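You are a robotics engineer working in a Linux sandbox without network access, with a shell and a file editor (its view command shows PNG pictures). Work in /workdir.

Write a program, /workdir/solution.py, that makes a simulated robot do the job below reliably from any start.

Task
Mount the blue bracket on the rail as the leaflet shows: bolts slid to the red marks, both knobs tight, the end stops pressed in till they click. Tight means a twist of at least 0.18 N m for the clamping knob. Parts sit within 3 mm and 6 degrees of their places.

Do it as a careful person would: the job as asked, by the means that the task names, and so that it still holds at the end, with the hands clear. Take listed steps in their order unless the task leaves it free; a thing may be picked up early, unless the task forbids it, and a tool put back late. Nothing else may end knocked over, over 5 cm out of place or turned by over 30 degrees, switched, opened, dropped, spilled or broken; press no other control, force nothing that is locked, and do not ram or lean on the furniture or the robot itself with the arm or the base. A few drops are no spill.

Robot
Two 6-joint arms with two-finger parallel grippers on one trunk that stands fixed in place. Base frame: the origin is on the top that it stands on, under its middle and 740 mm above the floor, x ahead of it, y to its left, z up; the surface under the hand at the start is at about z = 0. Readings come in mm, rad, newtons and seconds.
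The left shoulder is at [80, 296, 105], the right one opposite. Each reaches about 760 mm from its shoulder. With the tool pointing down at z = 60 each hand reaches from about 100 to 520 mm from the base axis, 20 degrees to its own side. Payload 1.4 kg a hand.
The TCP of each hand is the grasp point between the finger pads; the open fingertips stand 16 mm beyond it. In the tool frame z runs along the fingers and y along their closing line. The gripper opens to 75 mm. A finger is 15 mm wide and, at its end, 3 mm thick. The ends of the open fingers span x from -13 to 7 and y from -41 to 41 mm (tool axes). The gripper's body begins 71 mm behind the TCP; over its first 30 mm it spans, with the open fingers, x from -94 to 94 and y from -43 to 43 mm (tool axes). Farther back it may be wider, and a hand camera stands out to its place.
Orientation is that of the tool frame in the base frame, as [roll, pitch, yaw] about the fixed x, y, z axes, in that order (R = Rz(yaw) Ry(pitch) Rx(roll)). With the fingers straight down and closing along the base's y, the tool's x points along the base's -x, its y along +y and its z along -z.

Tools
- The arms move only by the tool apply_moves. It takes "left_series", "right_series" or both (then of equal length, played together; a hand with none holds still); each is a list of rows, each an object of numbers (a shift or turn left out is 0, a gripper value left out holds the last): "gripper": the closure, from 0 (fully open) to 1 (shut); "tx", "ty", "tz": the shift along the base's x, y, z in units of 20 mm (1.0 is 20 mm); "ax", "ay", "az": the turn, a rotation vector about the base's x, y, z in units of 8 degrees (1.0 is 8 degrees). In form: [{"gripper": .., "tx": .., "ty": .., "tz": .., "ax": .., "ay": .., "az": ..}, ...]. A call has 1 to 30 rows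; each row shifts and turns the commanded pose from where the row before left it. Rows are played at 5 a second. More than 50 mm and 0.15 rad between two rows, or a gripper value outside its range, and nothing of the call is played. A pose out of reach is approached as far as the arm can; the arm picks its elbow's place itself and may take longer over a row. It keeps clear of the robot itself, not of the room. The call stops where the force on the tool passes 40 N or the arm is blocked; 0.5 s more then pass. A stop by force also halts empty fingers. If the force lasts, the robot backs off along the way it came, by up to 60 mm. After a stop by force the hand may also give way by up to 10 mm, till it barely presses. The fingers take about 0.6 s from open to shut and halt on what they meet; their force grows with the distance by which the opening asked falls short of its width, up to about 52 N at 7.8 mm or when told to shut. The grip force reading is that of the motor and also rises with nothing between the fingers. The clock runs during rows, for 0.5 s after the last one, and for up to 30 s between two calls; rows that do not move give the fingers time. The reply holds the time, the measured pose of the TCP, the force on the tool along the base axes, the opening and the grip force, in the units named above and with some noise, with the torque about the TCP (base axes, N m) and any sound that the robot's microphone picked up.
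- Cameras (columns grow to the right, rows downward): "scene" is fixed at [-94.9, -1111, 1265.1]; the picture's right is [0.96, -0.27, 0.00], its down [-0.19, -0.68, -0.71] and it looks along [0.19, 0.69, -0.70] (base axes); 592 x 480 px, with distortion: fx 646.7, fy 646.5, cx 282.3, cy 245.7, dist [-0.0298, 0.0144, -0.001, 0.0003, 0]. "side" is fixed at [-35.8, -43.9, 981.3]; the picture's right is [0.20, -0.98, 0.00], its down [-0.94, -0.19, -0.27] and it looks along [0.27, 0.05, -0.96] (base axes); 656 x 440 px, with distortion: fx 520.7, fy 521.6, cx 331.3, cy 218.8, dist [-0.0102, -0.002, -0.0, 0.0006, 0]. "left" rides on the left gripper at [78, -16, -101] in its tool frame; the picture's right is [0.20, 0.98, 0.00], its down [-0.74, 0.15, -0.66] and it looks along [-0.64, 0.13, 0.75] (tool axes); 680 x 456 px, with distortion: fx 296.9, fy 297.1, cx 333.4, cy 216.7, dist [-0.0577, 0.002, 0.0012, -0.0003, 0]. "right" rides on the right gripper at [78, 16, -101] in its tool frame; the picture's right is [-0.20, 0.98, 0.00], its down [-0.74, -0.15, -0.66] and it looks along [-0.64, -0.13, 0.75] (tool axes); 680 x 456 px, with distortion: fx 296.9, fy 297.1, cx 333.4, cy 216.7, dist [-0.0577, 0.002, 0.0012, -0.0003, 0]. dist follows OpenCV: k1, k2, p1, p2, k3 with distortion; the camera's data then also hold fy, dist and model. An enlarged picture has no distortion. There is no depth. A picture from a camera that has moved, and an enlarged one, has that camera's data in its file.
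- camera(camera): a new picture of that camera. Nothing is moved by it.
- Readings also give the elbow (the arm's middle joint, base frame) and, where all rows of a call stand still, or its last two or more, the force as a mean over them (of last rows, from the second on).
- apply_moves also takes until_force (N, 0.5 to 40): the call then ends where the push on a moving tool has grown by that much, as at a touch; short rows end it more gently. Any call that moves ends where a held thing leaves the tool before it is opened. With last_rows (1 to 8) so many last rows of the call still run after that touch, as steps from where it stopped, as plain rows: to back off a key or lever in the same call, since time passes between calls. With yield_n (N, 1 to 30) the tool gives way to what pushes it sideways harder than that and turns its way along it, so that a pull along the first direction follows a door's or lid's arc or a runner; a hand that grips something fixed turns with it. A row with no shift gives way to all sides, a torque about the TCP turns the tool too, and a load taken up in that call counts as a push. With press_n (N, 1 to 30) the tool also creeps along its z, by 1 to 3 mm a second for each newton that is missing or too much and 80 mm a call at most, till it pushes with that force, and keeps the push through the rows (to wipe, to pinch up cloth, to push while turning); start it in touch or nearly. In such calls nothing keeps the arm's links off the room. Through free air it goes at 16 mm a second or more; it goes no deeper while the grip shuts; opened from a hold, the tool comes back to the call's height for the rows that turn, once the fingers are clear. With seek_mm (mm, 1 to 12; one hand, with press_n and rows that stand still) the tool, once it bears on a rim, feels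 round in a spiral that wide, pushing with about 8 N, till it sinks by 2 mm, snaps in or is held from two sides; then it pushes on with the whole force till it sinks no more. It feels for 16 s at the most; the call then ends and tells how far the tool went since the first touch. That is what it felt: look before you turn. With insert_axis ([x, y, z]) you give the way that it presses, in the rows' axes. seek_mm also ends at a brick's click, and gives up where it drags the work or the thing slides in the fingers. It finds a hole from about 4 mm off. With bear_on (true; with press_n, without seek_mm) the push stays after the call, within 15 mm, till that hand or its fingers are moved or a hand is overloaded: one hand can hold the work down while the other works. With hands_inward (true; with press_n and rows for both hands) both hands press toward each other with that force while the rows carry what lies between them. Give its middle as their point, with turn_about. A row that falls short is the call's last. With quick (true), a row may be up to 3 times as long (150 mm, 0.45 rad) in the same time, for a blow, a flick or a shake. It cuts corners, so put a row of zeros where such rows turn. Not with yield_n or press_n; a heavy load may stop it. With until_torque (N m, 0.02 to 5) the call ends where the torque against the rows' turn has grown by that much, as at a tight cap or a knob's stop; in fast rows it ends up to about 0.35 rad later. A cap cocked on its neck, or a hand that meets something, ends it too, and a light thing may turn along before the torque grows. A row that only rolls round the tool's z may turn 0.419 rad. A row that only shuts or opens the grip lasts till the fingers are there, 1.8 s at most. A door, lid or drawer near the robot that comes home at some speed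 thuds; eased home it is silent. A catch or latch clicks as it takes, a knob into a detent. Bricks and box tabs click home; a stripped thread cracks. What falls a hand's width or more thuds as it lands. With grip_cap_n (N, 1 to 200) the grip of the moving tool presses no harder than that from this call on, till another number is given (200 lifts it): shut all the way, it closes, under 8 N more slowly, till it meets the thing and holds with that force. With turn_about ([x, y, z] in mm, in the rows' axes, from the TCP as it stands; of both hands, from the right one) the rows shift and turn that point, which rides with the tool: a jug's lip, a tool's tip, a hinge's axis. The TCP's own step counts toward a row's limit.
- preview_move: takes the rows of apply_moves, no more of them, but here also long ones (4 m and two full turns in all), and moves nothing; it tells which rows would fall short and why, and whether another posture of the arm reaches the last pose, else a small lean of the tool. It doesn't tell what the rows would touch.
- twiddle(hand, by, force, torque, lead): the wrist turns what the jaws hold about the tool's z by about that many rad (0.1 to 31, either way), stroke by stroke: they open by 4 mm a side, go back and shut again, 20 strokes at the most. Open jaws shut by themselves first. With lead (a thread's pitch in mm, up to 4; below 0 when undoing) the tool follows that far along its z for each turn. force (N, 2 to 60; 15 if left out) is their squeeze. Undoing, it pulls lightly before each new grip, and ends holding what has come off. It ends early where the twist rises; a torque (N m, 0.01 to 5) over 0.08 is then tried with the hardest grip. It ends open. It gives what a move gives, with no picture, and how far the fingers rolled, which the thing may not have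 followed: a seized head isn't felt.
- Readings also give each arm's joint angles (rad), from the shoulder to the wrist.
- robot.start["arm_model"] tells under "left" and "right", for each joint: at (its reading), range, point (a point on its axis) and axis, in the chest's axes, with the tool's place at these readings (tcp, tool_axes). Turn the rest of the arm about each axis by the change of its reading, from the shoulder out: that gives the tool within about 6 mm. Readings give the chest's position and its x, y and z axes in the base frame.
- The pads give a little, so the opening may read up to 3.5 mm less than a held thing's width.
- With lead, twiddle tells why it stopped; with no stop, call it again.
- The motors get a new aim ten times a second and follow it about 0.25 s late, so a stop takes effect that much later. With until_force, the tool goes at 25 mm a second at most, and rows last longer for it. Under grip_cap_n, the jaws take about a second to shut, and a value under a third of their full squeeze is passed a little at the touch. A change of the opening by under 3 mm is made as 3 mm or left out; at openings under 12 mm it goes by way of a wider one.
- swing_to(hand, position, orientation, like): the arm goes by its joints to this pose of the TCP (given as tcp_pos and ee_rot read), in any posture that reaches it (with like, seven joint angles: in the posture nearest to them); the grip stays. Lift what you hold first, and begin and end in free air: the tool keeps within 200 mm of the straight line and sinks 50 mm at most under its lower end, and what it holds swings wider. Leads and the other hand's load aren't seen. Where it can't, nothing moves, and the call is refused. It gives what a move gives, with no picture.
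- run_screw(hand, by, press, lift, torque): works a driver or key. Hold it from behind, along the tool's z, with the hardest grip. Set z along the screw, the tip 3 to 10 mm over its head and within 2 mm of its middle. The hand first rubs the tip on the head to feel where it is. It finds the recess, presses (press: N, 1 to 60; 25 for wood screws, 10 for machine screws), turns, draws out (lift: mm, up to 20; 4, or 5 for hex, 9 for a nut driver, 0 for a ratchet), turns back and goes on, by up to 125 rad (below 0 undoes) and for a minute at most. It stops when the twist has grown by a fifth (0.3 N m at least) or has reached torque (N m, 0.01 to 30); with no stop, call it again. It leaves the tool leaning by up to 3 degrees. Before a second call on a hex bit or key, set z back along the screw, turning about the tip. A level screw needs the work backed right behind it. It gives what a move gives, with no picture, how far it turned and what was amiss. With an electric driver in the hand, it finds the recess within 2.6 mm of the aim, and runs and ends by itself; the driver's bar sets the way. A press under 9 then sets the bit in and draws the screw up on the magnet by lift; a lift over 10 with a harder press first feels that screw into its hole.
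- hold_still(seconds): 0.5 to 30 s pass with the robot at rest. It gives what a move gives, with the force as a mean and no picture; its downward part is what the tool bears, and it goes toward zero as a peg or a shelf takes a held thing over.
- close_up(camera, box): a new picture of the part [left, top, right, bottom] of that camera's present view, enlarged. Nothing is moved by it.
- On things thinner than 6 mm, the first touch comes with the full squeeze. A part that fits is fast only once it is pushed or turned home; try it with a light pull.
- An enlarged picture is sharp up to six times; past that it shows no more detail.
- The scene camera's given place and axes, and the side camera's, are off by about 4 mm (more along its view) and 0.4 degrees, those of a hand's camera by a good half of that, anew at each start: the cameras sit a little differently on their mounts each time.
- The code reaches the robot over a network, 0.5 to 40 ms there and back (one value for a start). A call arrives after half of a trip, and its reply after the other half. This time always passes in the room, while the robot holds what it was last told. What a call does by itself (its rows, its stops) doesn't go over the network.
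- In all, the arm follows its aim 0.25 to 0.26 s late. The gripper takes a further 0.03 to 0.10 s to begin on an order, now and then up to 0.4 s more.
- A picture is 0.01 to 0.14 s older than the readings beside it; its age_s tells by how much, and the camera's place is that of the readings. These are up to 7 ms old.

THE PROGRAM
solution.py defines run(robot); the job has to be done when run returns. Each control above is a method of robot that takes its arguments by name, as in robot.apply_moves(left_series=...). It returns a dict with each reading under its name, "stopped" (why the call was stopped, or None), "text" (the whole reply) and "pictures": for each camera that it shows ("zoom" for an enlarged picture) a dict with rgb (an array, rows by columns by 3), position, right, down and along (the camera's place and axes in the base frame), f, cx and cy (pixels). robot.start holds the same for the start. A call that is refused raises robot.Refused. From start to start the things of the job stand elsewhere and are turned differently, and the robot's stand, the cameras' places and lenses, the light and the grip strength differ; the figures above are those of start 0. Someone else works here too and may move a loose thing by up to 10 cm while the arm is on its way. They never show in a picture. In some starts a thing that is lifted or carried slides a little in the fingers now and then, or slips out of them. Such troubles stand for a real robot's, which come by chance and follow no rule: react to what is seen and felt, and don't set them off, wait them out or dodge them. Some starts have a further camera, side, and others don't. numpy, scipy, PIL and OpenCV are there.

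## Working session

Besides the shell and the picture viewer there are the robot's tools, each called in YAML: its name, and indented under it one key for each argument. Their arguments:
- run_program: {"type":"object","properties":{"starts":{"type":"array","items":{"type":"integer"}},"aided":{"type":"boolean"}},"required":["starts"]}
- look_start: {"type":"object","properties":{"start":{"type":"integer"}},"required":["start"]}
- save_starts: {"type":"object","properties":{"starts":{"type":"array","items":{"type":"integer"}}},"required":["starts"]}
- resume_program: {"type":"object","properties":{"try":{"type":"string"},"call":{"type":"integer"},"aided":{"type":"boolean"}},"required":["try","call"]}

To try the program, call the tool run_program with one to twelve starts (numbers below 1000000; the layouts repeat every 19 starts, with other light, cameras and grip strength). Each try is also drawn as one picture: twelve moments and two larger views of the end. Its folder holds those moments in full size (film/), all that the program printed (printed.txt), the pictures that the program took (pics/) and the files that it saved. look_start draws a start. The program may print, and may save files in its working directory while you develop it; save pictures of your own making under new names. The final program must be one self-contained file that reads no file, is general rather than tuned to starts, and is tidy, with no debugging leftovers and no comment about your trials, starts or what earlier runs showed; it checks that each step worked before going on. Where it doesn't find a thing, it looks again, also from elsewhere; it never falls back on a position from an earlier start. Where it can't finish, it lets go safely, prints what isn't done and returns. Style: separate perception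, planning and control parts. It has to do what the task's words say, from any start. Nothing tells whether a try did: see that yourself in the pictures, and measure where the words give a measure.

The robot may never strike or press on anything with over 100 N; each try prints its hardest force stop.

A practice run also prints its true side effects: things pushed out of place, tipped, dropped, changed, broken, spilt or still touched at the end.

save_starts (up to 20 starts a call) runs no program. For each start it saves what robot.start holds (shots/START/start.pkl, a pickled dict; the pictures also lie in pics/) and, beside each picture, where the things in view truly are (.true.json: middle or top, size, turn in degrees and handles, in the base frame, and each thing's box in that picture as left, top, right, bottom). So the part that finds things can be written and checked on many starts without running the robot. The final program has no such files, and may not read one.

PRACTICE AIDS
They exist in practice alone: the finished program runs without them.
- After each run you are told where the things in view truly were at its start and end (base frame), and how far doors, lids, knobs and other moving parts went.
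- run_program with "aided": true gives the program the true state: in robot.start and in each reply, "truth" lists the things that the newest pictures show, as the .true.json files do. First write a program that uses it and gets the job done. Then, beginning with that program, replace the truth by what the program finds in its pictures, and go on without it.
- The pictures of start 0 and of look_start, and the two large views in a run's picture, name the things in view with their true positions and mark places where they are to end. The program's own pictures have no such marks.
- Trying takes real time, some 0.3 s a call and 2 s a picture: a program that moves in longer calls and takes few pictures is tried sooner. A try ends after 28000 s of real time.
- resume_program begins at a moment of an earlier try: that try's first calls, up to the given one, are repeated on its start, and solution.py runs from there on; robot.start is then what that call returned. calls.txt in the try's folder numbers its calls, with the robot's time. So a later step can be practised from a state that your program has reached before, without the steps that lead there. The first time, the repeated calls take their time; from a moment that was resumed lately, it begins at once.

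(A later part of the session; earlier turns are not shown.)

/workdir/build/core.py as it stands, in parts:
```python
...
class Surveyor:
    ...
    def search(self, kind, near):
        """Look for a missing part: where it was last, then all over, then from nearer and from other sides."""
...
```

```bash
cd /workdir && python - <<'EOF'
import glob,re
import numpy as np
for d in sorted(glob.glob('/workdir/runs/027*')):
    out=[];slip=False;kind=None;seq=[]
    L=open(d+'/dev.log').read().split('\n')
    for i,l in enumerate(L):
        m=re.search(r'\] plan (\w+)',l)
        if m: kind=m[1]
        if kind!='bolt': continue
        if 'width' in l: slip=False; out.append('|')
        m=re.search(r'held \S+ \[(.*?)\]',l)
        if m and abs(float(m[1].split()[4]))>120: slip=True; out.append('SLIP')
        m=re.search(r'^\[(\d+).*slid \[(.*?)\] \[(.*?)\]',l)
        if m and not slip:
            v=np.array(m[2].split(),float); F=np.array(m[3].split(),float)
            out.append('%s(%.0f,%.1f,%.1f;%.0f)'%(m[1] if out and out[-1] in '|' else '',v[0],v[1],v[2],np.hypot(*F[:2])))
        m=re.search(r'short (\S+)',l)
        if m and not slip: out.append('s%.1f'%float(m[1]))
        if 'TROUBLE' in l and 'slot' in l: out.append('FAIL')
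    print(d[-7:],re.sub(r'(\| )+','| ',' '.join(out))[:520])
EOF
```

```text
_start1 | 164(-16,-0.2,-0.1;3) (0,-0.1,-0.4;0) (-7,1.6,-0.7;2) (0,0.3,-0.8;1) (-16,-0.1,0.2;3) (0,0.3,-0.5;2) FAIL | SLIP | SLIP | 349(-5,1.3,1.1;0) (-2,1.4,0.7;1) s1.7 (-1,0.8,0.9;0) s0.1 | 371(-1,1.1,2.3;1) s1.5 (-2,-0.1,1.4;0) s1.6 (-3,-0.3,1.1;0) s1.4 (-1,-0.3,1.1;1) s-1.6 (1,-0.3,0.8;2) s-0.6 | 417(6,-1.0,-0.0;5) (4,-1.3,-0.4;1) s-4.0 (-0,-0.5,-0.3;1) s2.1 (-0,-0.2,-0.3;1) s-0.7 (-1,-1.0,-0.0;1) s0.6 | 447(-0,-0.0,0.3;1) s2.5 (-2,0.2,1.3;1) s0.8 (-2,0.3,0.7;2) s0.8 (-2,0.5,0.7;0) s-1.0 (0,0.5,0.6;1) s-0.9 (2,0.3,0.5;1
start10 | SLIP FAIL | 211(3,-0.2,0.4;1) (1,-0.5,0.2;0) s-1.9 (2,0.0,0.7;2) s-0.8 (0,-0.2,0.4;1) s0.9 (-0,0.6,-0.3;0) s0.9 (-1,0.8,0.2;1) s0.2 | 258(-7,0.9,0.0;1) (0,2.0,-2.0;1) (-7,1.6,0.5;2) (1,1.7,1.5;0) (-7,1.5,0.8;1) (2,0.9,1.3;1) FAIL | SLIP FAIL | SLIP FAIL | SLIP FAIL | 604(-3,-1.2,0.5;1) (-3,-1.0,0.3;1) s3.7 (1,-0.8,0.2;1) s-3.3 (2,-0.3,0.8;1) s-0.3
start12 | 154(1,0.8,0.3;3) (-1,0.4,0.4;1) s0.2 | 185(-10,0.8,1.3;1) (-0,0.4,1.1;1) (-10,1.0,1.1;2) (1,-0.0,0.1;4) (-17,3.1,1.6;4) (1,1.1,3.4;2) FAIL | 269(-8,0.2,0.5;1) (0,0.6,-0.1;2) (-17,3.2,1.8;1) (0,1.7,0.6;3) (-12,0.6,1.3;4) (0,-0.2,-0.2;4) FAIL | 358(-8,0.8,0.2;1) (2,0.2,-1.4;5) (-4,1.1,0.1;1) (-7,1.1,-0.2;3) s6.8 (-1,-0.0,0.2;2) s-2.7 (2,-0.4,0.6;3) s-1.0 (2,0.6,1.0;4) s-0.1
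start13 | SLIP | 328(-2,-0.6,0.6;0) (-0,-0.7,1.1;1) s1.6 (-2,-0.4,0.2;2) s1.1 (-2,-0.9,0.3;1) s1.0 (-0,-1.7,0.5;1) s-1.8 (-1,-0.8,0.4;1) s1.2 (0,-0.3,0.3;0) | SLIP | SLIP FAIL | 467(7,0.1,-0.0;1) (-0,-2.1,2.7;1) (7,-0.4,0.5;3) (-1,-1.2,-0.3;3) (6,-0.1,0.7;3) (-0,-1.4,1.9;1) FAIL | 546(16,-2.5,0.9;3) (-1,-0.4,1.1;2) (17,-3.1,1.0;3) (-1,-1.8,3.3;3) (16,-3.0,1.7;3) (-0,-2.1,5.5;1) FAIL | 626(6,-0.7,0.6;1) (4,-0.7,0.2;1) s-4.5 (4,0.4,0.1;1) s-2.2 (-1,0.3,0.2;1) s4.8 (-2,1.2,-0.2;2) s0.8 (-1,-0.3,-0.1;0) s-1.3 (0,-0.2,-0.5;2)
start15 | 156(17,-4.9,0.6;2) (-1,-1.3,3.1;3) (18,-1.9,0.2;3) (-0,-0.6,0.9;2) (17,-2.0,0.2;4) (-0,-1.9,0.3;2) FAIL | 228(5,-1.3,1.3;1) (2,0.0,0.7;2) s-2.3 (3,-0.4,0.9;0) s-1.7 (1,-0.3,0.7;1) s0.9 (1,-0.1,0.9;1) s0.1
start17 | 155(3,-1.5,0.1;0) (-0,-0.9,0.4;2) s-0.3 | 320(5,-0.3,-0.1;2) (3,0.5,-0.4;3) s-1.9 (3,-0.2,0.3;3) s-1.2 (-2,0.2,0.4;1) s3.8 (-4,1.1,0.2;2) s2.3 (-1,-0.6,0.8;2) s-2.4 (1,0.1,0.5;2)
start18 | 332(1,-0.2,-0.4;1) (1,-0.2,-0.0;1) s-1.1 (2,-1.0,-0.8;0) s-1.0 (0,-1.3,-0.2;1) s1.0 (-0,-0.9,-0.6;1) s0.3 | SLIP SLIP FAIL | 1228(-18,-2.5,-0.1;3) (1,0.5,2.0;2) (2,-0.2,0.5;2) (-0,0.6,0.5;1) s0.2
_start2 | SLIP FAIL | 439(1,1.4,0.7;3) (-4,0.6,-0.3;2) s5.6 (-2,0.2,0.1;1) s-1.8 (1,-0.5,-0.3;1) s-1.5 (3,0.2,-0.1;3) s-1.4 (1,0.5,0.1;1) s0.9 (-1,0.8,0.5;1) | 476(-0,0.7,0.6;2) s0.1
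_start6 | 218(1,0.3,0.2;1) (1,0.6,0.9;3) s-1.3 (2,0.5,-0.1;1) s-1.4 (2,0.7,0.2;2) s-1.4 (2,0.4,0.0;1) s-0.2 | 282(-3,-1.3,-0.1;0) (-3,-1.3,-0.4;1) s3.8 (-3,-0.4,-0.2;1) s2.6 (-3,-0.5,0.1;1) s-0.8 (-0,-0.4,0.2;1) s-0.1
_start7 | 358(3,-0.5,0.9;0) (-2,0.2,0.2;2) s1.9 (1,-0.7,1.0;2) s-1.4 (2,-1.4,1.2;1) s-1.3 (2,-1.1,0.9;0) s-1.2 (2,-0.6,0.8;1) s-0.3 | |
_start8 | 151(2,0.6,0.6;2) (0,0.5,0.7;0) s-2.1 (-0,0.4,0.5;2) s1.0 (-1,1.5,0.5;1) s1.5 (-2,0.3,0.3;0) s1.1 (-2,0.9,0.7;1) s1.1 (-3,0.5,0.9;1) | SLIP FAIL | 274(-8,-0.5,0.2;2) (1,0.8,-0.0;1) (-12,0.0,0.5;3) (1,0.1,-0.1;2) (-5,-0.4,0.4;2) (-2,-0.6,0.3;1) s2.5 (1,-1.8,-0.5;1) s-3.1 (1,-1.0,0.2;2) s0.4
_start9 | 139(-3,0.7,0.5;2) (-2,1.1,0.1;0) s2.7 (-2,0.4,0.1;2) s0.0 | 172(16,-3.7,1.7;3) (-0,-1.6,2.7;1) (16,-3.3,1.3;3) (0,-2.1,4.2;2) (16,-3.4,1.3;5) (-0,-1.6,2.9;0) FAIL | 251(18,-2.2,-0.3;2) (-1,-1.4,0.8;1) (4,-0.9,-0.5;2) (3,-1.2,-0.9;3) s-4.0 (-1,1.2,-0.7;1) s3.3 (-1,0.3,-0.7;1) s-0.5
```

```bash
cd /workdir && wc -l src/*.py && ls dev tools runs | head -150
```

```text
   218 src/a_geometry.py
   162 src/b_shapes.py
   427 src/c_perception.py
   489 src/d_planning.py
   278 src/e_control.py
   201 src/f_survey.py
   557 src/g_job.py
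  2332 total
dev:
__pycache__
a_geometry.py
brief.sh
c1.py
c2.py
c3.py
c4.py
c5.py
calls.py
cmp.py
ed.py
evheld.py
evloc.py
evshow.py
f2.py
fing0.pkl
fing1.pkl
harness.py
k1.py
kin0.py
kinobs.pkl
lint.py
mkset.py
models0.py
models1.py
multi.py
p1.py
parts0.pkl
railfit.pkl
railposes.pkl
show.py
t1.py
t10.py
t2.py
t3.py
t4.py
t5.py
t6.py
t7.py
t8.py
t9.py
truth.py
twist.py
vis0.py
why.py

runs:
002_start0
003_start0
004_start5
005_start0
006_start0
007_start0
008_start0
009_start0
010_start0
011_start13
011_start8
012_start0
013_start0
013_start13
014_start0
015_start0
015_start13
015_start3
016_start0
016_start1
016_start13
016_start2
016_start7
016_start8
017_start0
017_start13
017_start2
017_start8
018_start0
019_start0
019_start2
019_start8
020_start0
021_start0
022_start0
023_start0
024_start0
025_start0
026_start0
026_start3
026_start4
026_start5
027_start1
027_start10
027_start12
027_start13
027_start15
027_start17
027_start18
027_start2
027_start6
027_start7
027_start8
027_start9

tools:
build.py
mosaic.py
```

```bash
cd /workdir && cat src/a_geometry.py src/b_shapes.py
```

```text
"""Mount the blue bracket on the slotted rail as the leaflet shows.

Lengths are in mm, angles in rad, poses are 4x4 matrices in the base frame.
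The file has five parts: geometry, perception, planning, control and the job.
"""
import copy
import itertools
from collections import Counter
from contextlib import suppress
from dataclasses import dataclass
from functools import lru_cache

import cv2
import numpy as np
from scipy.optimize import least_squares
from scipy.spatial import ConvexHull
from scipy.spatial.transform import Rotation
from scipy.special import expit

# =============================================================================
# GEOMETRY: poses, solids and the shapes of the things
# =============================================================================

X, Y, Z = np.eye(3)
DEG = np.pi / 180
SIDES = (-1, 1)


def length(v):
    return np.linalg.norm(v, axis=-1)


def unit(v):
    return v / np.maximum(length(v), 1e-12)[..., None]


def rotation(vector):
    """The matrix of a rotation vector, or of each in an array of them."""
    vector = np.asarray(vector, float)
    angle = length(vector)[..., None, None]
    K = np.cross(np.eye(3), unit(vector)[..., None, :])
    return np.eye(3) + np.sin(angle) * K + (1 - np.cos(angle)) * K @ K


def pose(R=np.eye(3), p=np.zeros(3)):
    T = np.zeros(np.broadcast_shapes(np.shape(R)[:-2], np.shape(p)[:-1]) + (4, 4))
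    T[..., :3, :3], T[..., :3, 3], T[..., 3, 3] = R, p, 1
    return T


def shift(x=0.0, y=0.0, z=0.0):
    return pose(p=(x, y, z))


def turn(axis, angle, about=np.zeros(3)):
    R = rotation(np.asarray(angle)[..., None] * axis)
    return pose(R, about - R @ about)


def inverse(T):
    R = np.swapaxes(T[..., :3, :3], -1, -2)
    return pose(R, -(R @ T[..., :3, 3:])[..., 0])


def transform(T, points):
    points = np.asarray(points, float)
    origin = T[..., :3, 3] if points.ndim == 1 else T[..., None, :3, 3]
    return points @ np.swapaxes(T[..., :3, :3], -1, -2) + origin


def moved(T, vector):
    return pose(T[..., :3, :3], T[..., :3, 3] + vector)


def nudged(T, twist):
    """T shifted by twist[:3] and turned about its own origin by twist[3:], in outer axes."""
    return pose(rotation(twist[..., 3:]) @ T[:3, :3], T[:3, 3] + twist[..., :3])


def difference(A, B):
    """The twist that nudges B onto A."""
    turned = Rotation.from_matrix(A[..., :3, :3] @ np.swapaxes(B[..., :3, :3], -1, -2)).as_rotvec()
    return np.concatenate([A[..., :3, 3] - B[..., :3, 3], turned], -1)


def flattened(T):
    """The pose put upright on the table."""
    return shift(*T[:2, 3]) @ turn(Z, heading(T[:3, 0]))


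def heading(v):
    return np.arctan2(v[..., 1], v[..., 0])


def wrapped(angle, period=2 * np.pi):
    return (angle + period / 2) % period - period / 2


def angle_between(a, b):
    return np.arccos(np.clip((unit(a) * unit(b)).sum(-1), -1, 1))


def angle_about(axis, a, b):
    """The turn about a unit axis that takes direction a nearest to direction b."""
    return np.arctan2(np.cross(a, b) @ axis, (a * b).sum(-1) - (a @ axis) * (b @ axis))


def aligning(a, b):
    """The smallest rotation that takes direction a to direction b."""
    return rotation(unit(np.cross(a, b)) * angle_between(a, b))


def grid(*values):
    return np.array(list(itertools.product(*values)), float)


def spaced(start, end, step):
    """Even steps of at most this size, from after the start up to the end."""
    return np.linspace(start, end, 2 + int(abs(end - start) / step))[1:]


def rounded_box(x, y, z, radius):
    """A box whose edges are bevelled, as a stand-in for rounded ones."""
    inner = [np.array(sorted(side)) + (radius, -radius) for side in (x, y, z)]
    return np.vstack([grid(*[side if i == k else inner[i] for i, side in enumerate((x, y, z))])
                      for k in range(3)])


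def rings(profile, angles):
    """Points at these angles about z, for each (radius, z) of the profile."""
    return np.array([(r * np.cos(a), r * np.sin(a), z) for r, z in profile for a in angles])


def lathe(profile, sides=24):
    grow = 2 / (1 + np.cos(np.pi / sides))
    return rings([(grow * r, z) for r, z in profile], np.arange(sides) * 2 * np.pi / sides)


def prism(outline, heights):
    return np.array([(x, y, z) for z in heights for x, y in outline], float)


class Solid:
    """A convex solid of one colour: its planes and its edges."""

    def __init__(self, corners, colour=None):
        self.corners, self.colour = np.asarray(corners, float), colour
        hull = ConvexHull(self.corners)
        normals = hull.equations[:, :3]
        face = np.argmax(normals @ normals.T > 1 - 1e-7, axis=1)
        self.planes = hull.equations[np.unique(face)]
        edges = [(*np.delete(hull.simplices[i], k), i, j)
                 for i in range(len(face)) for k, j in enumerate(hull.neighbors[i])
                 if i < j and face[i] != face[j]]
        a, b, i, j = np.array(edges).T
        self.edges = self.corners[np.c_[a, b]]
        self.edge_normals = normals[np.c_[i, j]]

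    def span(self, origin, rays):
        """Where unit rays from one point enter and leave the solid, and its normals there."""
        slope = rays @ self.planes[:, :3].T
        slope[slope == 0] = 1e-12
        t = -(self.planes[:, :3] @ origin + self.planes[:, 3]) / slope
        t_in, t_out = np.where(slope < 0, t, -np.inf), np.where(slope > 0, t, np.inf)
        return t_in.max(1), t_out.min(1), self.planes[t_in.argmax(1), :3], self.planes[t_out.argmin(1), :3]


class Shape:
    """A rigid thing: a union of convex solids less some convex holes."""

    def __init__(self, solids, holes=()):
        self.solids, self.holes = list(solids), list(holes)
        both = self.solids + self.holes
        self.edges = np.vstack([s.edges for s in both])
        self.edge_normals = np.vstack([s.edge_normals for s in both])
        self.edge_of_hole = np.concatenate([np.full(len(s.edges), s in self.holes) for s in both])
        self.corners = np.vstack([s.corners for s in self.solids])
        self.low, self.high = self.corners.min(0), self.corners.max(0)
        self.centre = (self.low + self.high) / 2
        self.radius = length(self.corners - self.centre).max()

    def cast(self, origin, rays):
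        """For unit rays from one point: distance, surface normal and colour of the first hit."""
        n = len(rays)
        depth, normal, colour = np.full(n, np.inf), np.zeros((n, 3)), np.zeros(n, int)
        to_centre = self.centre - origin
        near = np.flatnonzero(to_centre @ to_centre - (rays @ to_centre) ** 2 < self.radius ** 2)
        if not len(near):
            return depth, normal, colour
        holes = [hole.span(origin, rays[near]) for hole in self.holes]
        for solid in self.solids:
            t_in, t_out, facing, _ = solid.span(origin, rays[near])
            for hole_in, hole_out, _, hole_normal in holes:
                inside = (hole_in <= t_in) & (t_in < hole_out)
                t_in = np.where(inside, hole_out, t_in)
                facing = np.where(inside[:, None], -hole_normal, facing)
            hit = (t_in < t_out) & (t_in > 0) & (t_in < depth[near])
            where = near[hit]
            depth[where], normal[where], colour[where] = t_in[hit], facing[hit], solid.colour
        return depth, normal, colour

    def distance(self, points):
        """A lower bound of the points' distances from the shape; negative inside."""
        return np.min([(points @ s.planes[:, :3].T + s.planes[:, 3]).max(1) for s in self.solids], 0)


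def room(points, radii, bodies, table=0.0, far=40.0):
    """The least gap between a set of balls and the table or any of the bodies."""
    gaps = np.minimum(points[..., 2] - table, far + radii)
    for shape, T in bodies:
        corners = transform(T, shape.corners)
        near = points[..., 2] < corners[:, 2].max() + far + radii
        local = transform(inverse(T), points[near])
        reach = far + np.broadcast_to(radii, near.shape)[near, None]
        inside = ((local > shape.low - reach) & (local < shape.high + reach)).all(1)
        near[near] = inside
        gaps[near] = np.minimum(gaps[near], shape.distance(local[inside]))
    return (gaps - radii).min(-1)


UNKNOWN, MIRROR, DARK, METAL, BLUE, RED, GOLD, BROWN, WOOD = range(9)

# The rail's frame: origin under the middle of its base, x along the slot, the stripe towards -y.
SLOT_END, SLOT_FLOOR, SLOT_ROOF, RAIL_TOP = 90.0, 41.4, 49.75, 54.0
MARK, STOP_PLACE, LANDING = 38.0, 78.0, 104.0
BOARD_TOP, STAND_TOP = 12.0, 21.0
BOLT_HEAD, BOLT_LENGTH, PLATE, WASHER_HEIGHT, KNOB_HEIGHT, TAB = 7.0, 32.0, 4.8, 4.0, 24.0, 7.0
PITCH = 1.5
FULL_OPENING = 75.0


def make_rail():
    solids = [Solid(rounded_box((-124.8, 124.8), (-42.2, 42.2), (0, 14.3), 1.6), DARK),
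              Solid(grid((-110, 110), (-39, -28.8), (13, 14.35)), GOLD)]
    solids += [Solid(grid((s * SLOT_END, s * 115.7), (-22.3, 22.3), (13, SLOT_FLOOR)), DARK) for s in SIDES]
    solids += [Solid(grid((-SLOT_END, SLOT_END), (-22.4, 22.4), (13, SLOT_FLOOR)), METAL)]
    for s in SIDES:
        lip = [(e * x, s * y) for e in SIDES for x, y in ((SLOT_END, 22.4), (SLOT_END, 7.5), (86, 5.5))]
        solids += [Solid(grid((-SLOT_END, SLOT_END), (s * 14.3, s * 22.4), (SLOT_FLOOR - 1, 50)), METAL),
                   Solid(prism(lip, (SLOT_ROOF, RAIL_TOP)), METAL)]
    solids += [Solid(grid((s * MARK - 2, s * MARK + 2), (-22.45, -7.5), (53, RAIL_TOP + 0.05)), RED) for s in SIDES]
    return Shape(solids)


def make_bolt():
    return Shape([Solid(grid((-6.45, 6.45), (-11.9, 11.9), (0, BOLT_HEAD - 0.3)), MIRROR),
                  Solid(lathe([(5, BOLT_HEAD - 1), (5, BOLT_LENGTH - 2), (3.6, BOLT_LENGTH)]), METAL)])


def make_bracket():
    wall = [(s * x, y, z) for s in SIDES for x, z in ((58, 0), (58, 8), (18, 46)) for y in (26.5, 31.6)]
    corner = rings([(3.7, 0)], np.linspace(0, np.pi / 2, 4))[:, :2] + (5.3, 2.2)
    hole = np.vstack([corner * signs for signs in grid(SIDES, SIDES)])
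    return Shape([Solid(grid((-58, 58), (-20, 31.6), (0, PLATE)), BLUE), Solid(wall, BLUE)],
                 [Solid(prism(hole + (s * MARK, 0), (-0.01, PLATE + 0.01))) for s in SIDES])


def make_washer():
    return Shape([Solid(lathe([(11.7, 0), (12.1, 0.4), (12.1, 3.6), (11.7, WASHER_HEIGHT)], 32), GOLD)],
                 [Solid(lathe([(5.3, -0.01), (5.3, WASHER_HEIGHT + 0.01)]))])


def make_knob():
    """A hub under a star of twelve lobes, which is made of two hexagons."""
    lobes = grid(np.arange(6) * 60 * DEG, (-0.03, 0.03)).sum(1)
    profile = [(9.6, 8.5), (16.3, 12.1), (16.3, KNOB_HEIGHT - 0.5)]
    return Shape([Solid(lathe([(9.6, 0), (9.6, 9.5)]), DARK)]
                 + [Solid(rings(profile, lobes + phase * DEG), DARK) for phase in (15, 45)],
                 [Solid(lathe([(5.35, -0.01), (5.35, KNOB_HEIGHT - 0.49)]))])


def make_stop():
    """The origin is under the block, where it bears on the rail; the tab hangs below."""
    tab = np.vstack([grid((-6, 6), (-5.1, 5.1), (1, -4.8)), grid((-6, 6), (-3.9, 3.9), (-TAB,))])
    return Shape([Solid(tab, RED), Solid(rounded_box((-7, 7), (-16, 16), (0, 15), 0.95), RED)])


def make_board(half_length, half_width):
    return Shape([Solid(grid((-half_length, half_length), (-half_width, half_width), (0, BOARD_TOP)), BROWN)])


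def make_leaflet():
    """The leaning sheet with its stand; x runs along its lower edge, y away from its face."""
    return Shape([Solid([(x, y, z) for x in (-210, 210) for y, z in ((0, 0), (153, 265), (193, 0))], METAL)])


def make_leaflet_foot():
    """How the leaflet's lower edge looks: paper with bare wood before and beside it."""
    return Shape([Solid(grid((-240, 240), (-30, 40), (-1, 0)), WOOD),
                  Solid([(x, y, z) for x in (-210, 210) for y, z in ((0, 0), (25, 43), (27, 0))], METAL)])


def make_post():
    pole = np.vstack([lathe([(22, 0)], 12) + end for end in ((0, 0, 60), (-150, 0, 520))])
    return Shape([Solid(lathe([(46, 0), (46, 36)], 12), METAL), Solid(lathe([(32, 0), (32, 78)], 12), DARK),
                  Solid(pole, DARK)])


# A finger in the tool frame, cut by cut: z, its span in x, its inner and outer face in y.
FINGER_CUTS = np.array([
    (16, -1.8, 2.2, 0, 1.6), (14.5, -6.8, 6.2, 0, 2.6), (-2.3, -20.5, 5.4, 0, 5.8),
    (-20, -35, 7.4, 1.1, 9), (-35, -47, 8.5, 1.9, 15), (-48, -61.5, 8.1, 2.6, 20.4),
    (-57, -91, 7, 3, 25), (-70, -91, 7, 2.5, 22)])
FINGERTIP = 16.0


@lru_cache(maxsize=32)
def make_fingers(opening, first=0, last=len(FINGER_CUTS) - 1):
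    solids = []
    for s in SIDES:
        cuts = [grid((x0, x1), s * (opening / 2 + np.array([y0, y1])), (z,))
                for z, x0, x1, y0, y1 in FINGER_CUTS[first:last + 1]]
        solids += [Solid(np.vstack(pair), DARK) for pair in zip(cuts, cuts[1:])]
    return Shape(solids)


PALM = Shape([Solid(grid((-94, 12), (-48, 48), (-62, -95)), DARK)])


@dataclass(eq=False)
class Kind:
    name: str
    shape: Shape
    colour: int
    folds: int = 1             # how many turns about z leave it the same
    rests: tuple = ((X, 0),)   # the ways it lies on a flat top, as an axis and degrees of tilt
    heights: tuple = (0.0,)    # of what it may lie on
    count: int = 1
    firm: int = 1              # in how many of the first rests it may be set down
    twins: tuple = ()          # turns that leave most of its outline the same

    def alike(self):
        """The turns that leave it the same."""
        return turn(Z, np.arange(self.folds) * 2 * np.pi / self.folds)

    def resting(self, rest, yaw, place):
        """Its pose when it lies in that way with its middle over a point of a top."""
        T = turn(Z, yaw) @ turn(rest[0], rest[1] * DEG)
        centre, lowest = transform(T, self.shape.centre), transform(T, self.shape.corners)[:, 2].min()
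        return moved(T, np.asarray(place) - (centre[0], centre[1], lowest))


LEVELS = (0.0, BOARD_TOP)
RAIL = Kind("rail", make_rail(), DARK)
BOLT = Kind("bolt", make_bolt(), METAL, 2, ((X, 0), (Y, 93.7), (X, 106.7)), LEVELS, 2, 3)
BRACKET = Kind("bracket", make_bracket(), BLUE, 1, ((X, 0), (X, -90), (X, 134.7)), LEVELS)
WASHER = Kind("washer", make_washer(), GOLD, 24, ((X, 0),), LEVELS + (STAND_TOP,), 2)
KNOB = Kind("knob", make_knob(), DARK, 12, ((X, 0), (X, 90), (X, 64), (X, 180)), LEVELS, 2, 2)
STOP = Kind("end stop", make_stop(), RED, 2, ((X, 0), (Y, 90), (X, 90), (X, 31), (X, 180)), (0.0, 13.0), 2, 2,
            tuple(turn(Y, np.array([90, 180, 270]) * DEG, 7.5 * Z)))
PARTS = (BOLT, BRACKET, WASHER, KNOB, STOP)
BOARDS = (Kind("bolt board", make_board(100, 60), BROWN, 2), Kind("bracket board", make_board(105, 65), BROWN, 2))
LEAFLET = Kind("leaflet", make_leaflet(), METAL)
LEAFLET_FOOT = Kind("leaflet's foot", make_leaflet_foot(), METAL)
POST = Kind("post", make_post(), DARK)
FOOT = Kind("arm's foot", Shape([Solid(lathe([(62, 0), (62, 190)], 10), DARK),
                                 Solid(grid((-48, 48), (-110, 110), (0, 8)), DARK)]), DARK)


@dataclass(eq=False)
class Thing:
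    kind: Kind
    pose: np.ndarray

    @property
    def body(self):
        return self.kind.shape, self.pose

    @property
    def centre(self):
        return transform(self.pose, self.kind.shape.centre)

    @property
    def bottom(self):
        return transform(self.pose, self.kind.shape.corners)[:, 2].min()

    @property
    def floor(self):
        """The height of what it lies on: the table, a board or the rail."""
        return self.bottom if self.bottom > STAND_TOP + 8 else BOARD_TOP * (self.bottom > BOARD_TOP / 2)
```

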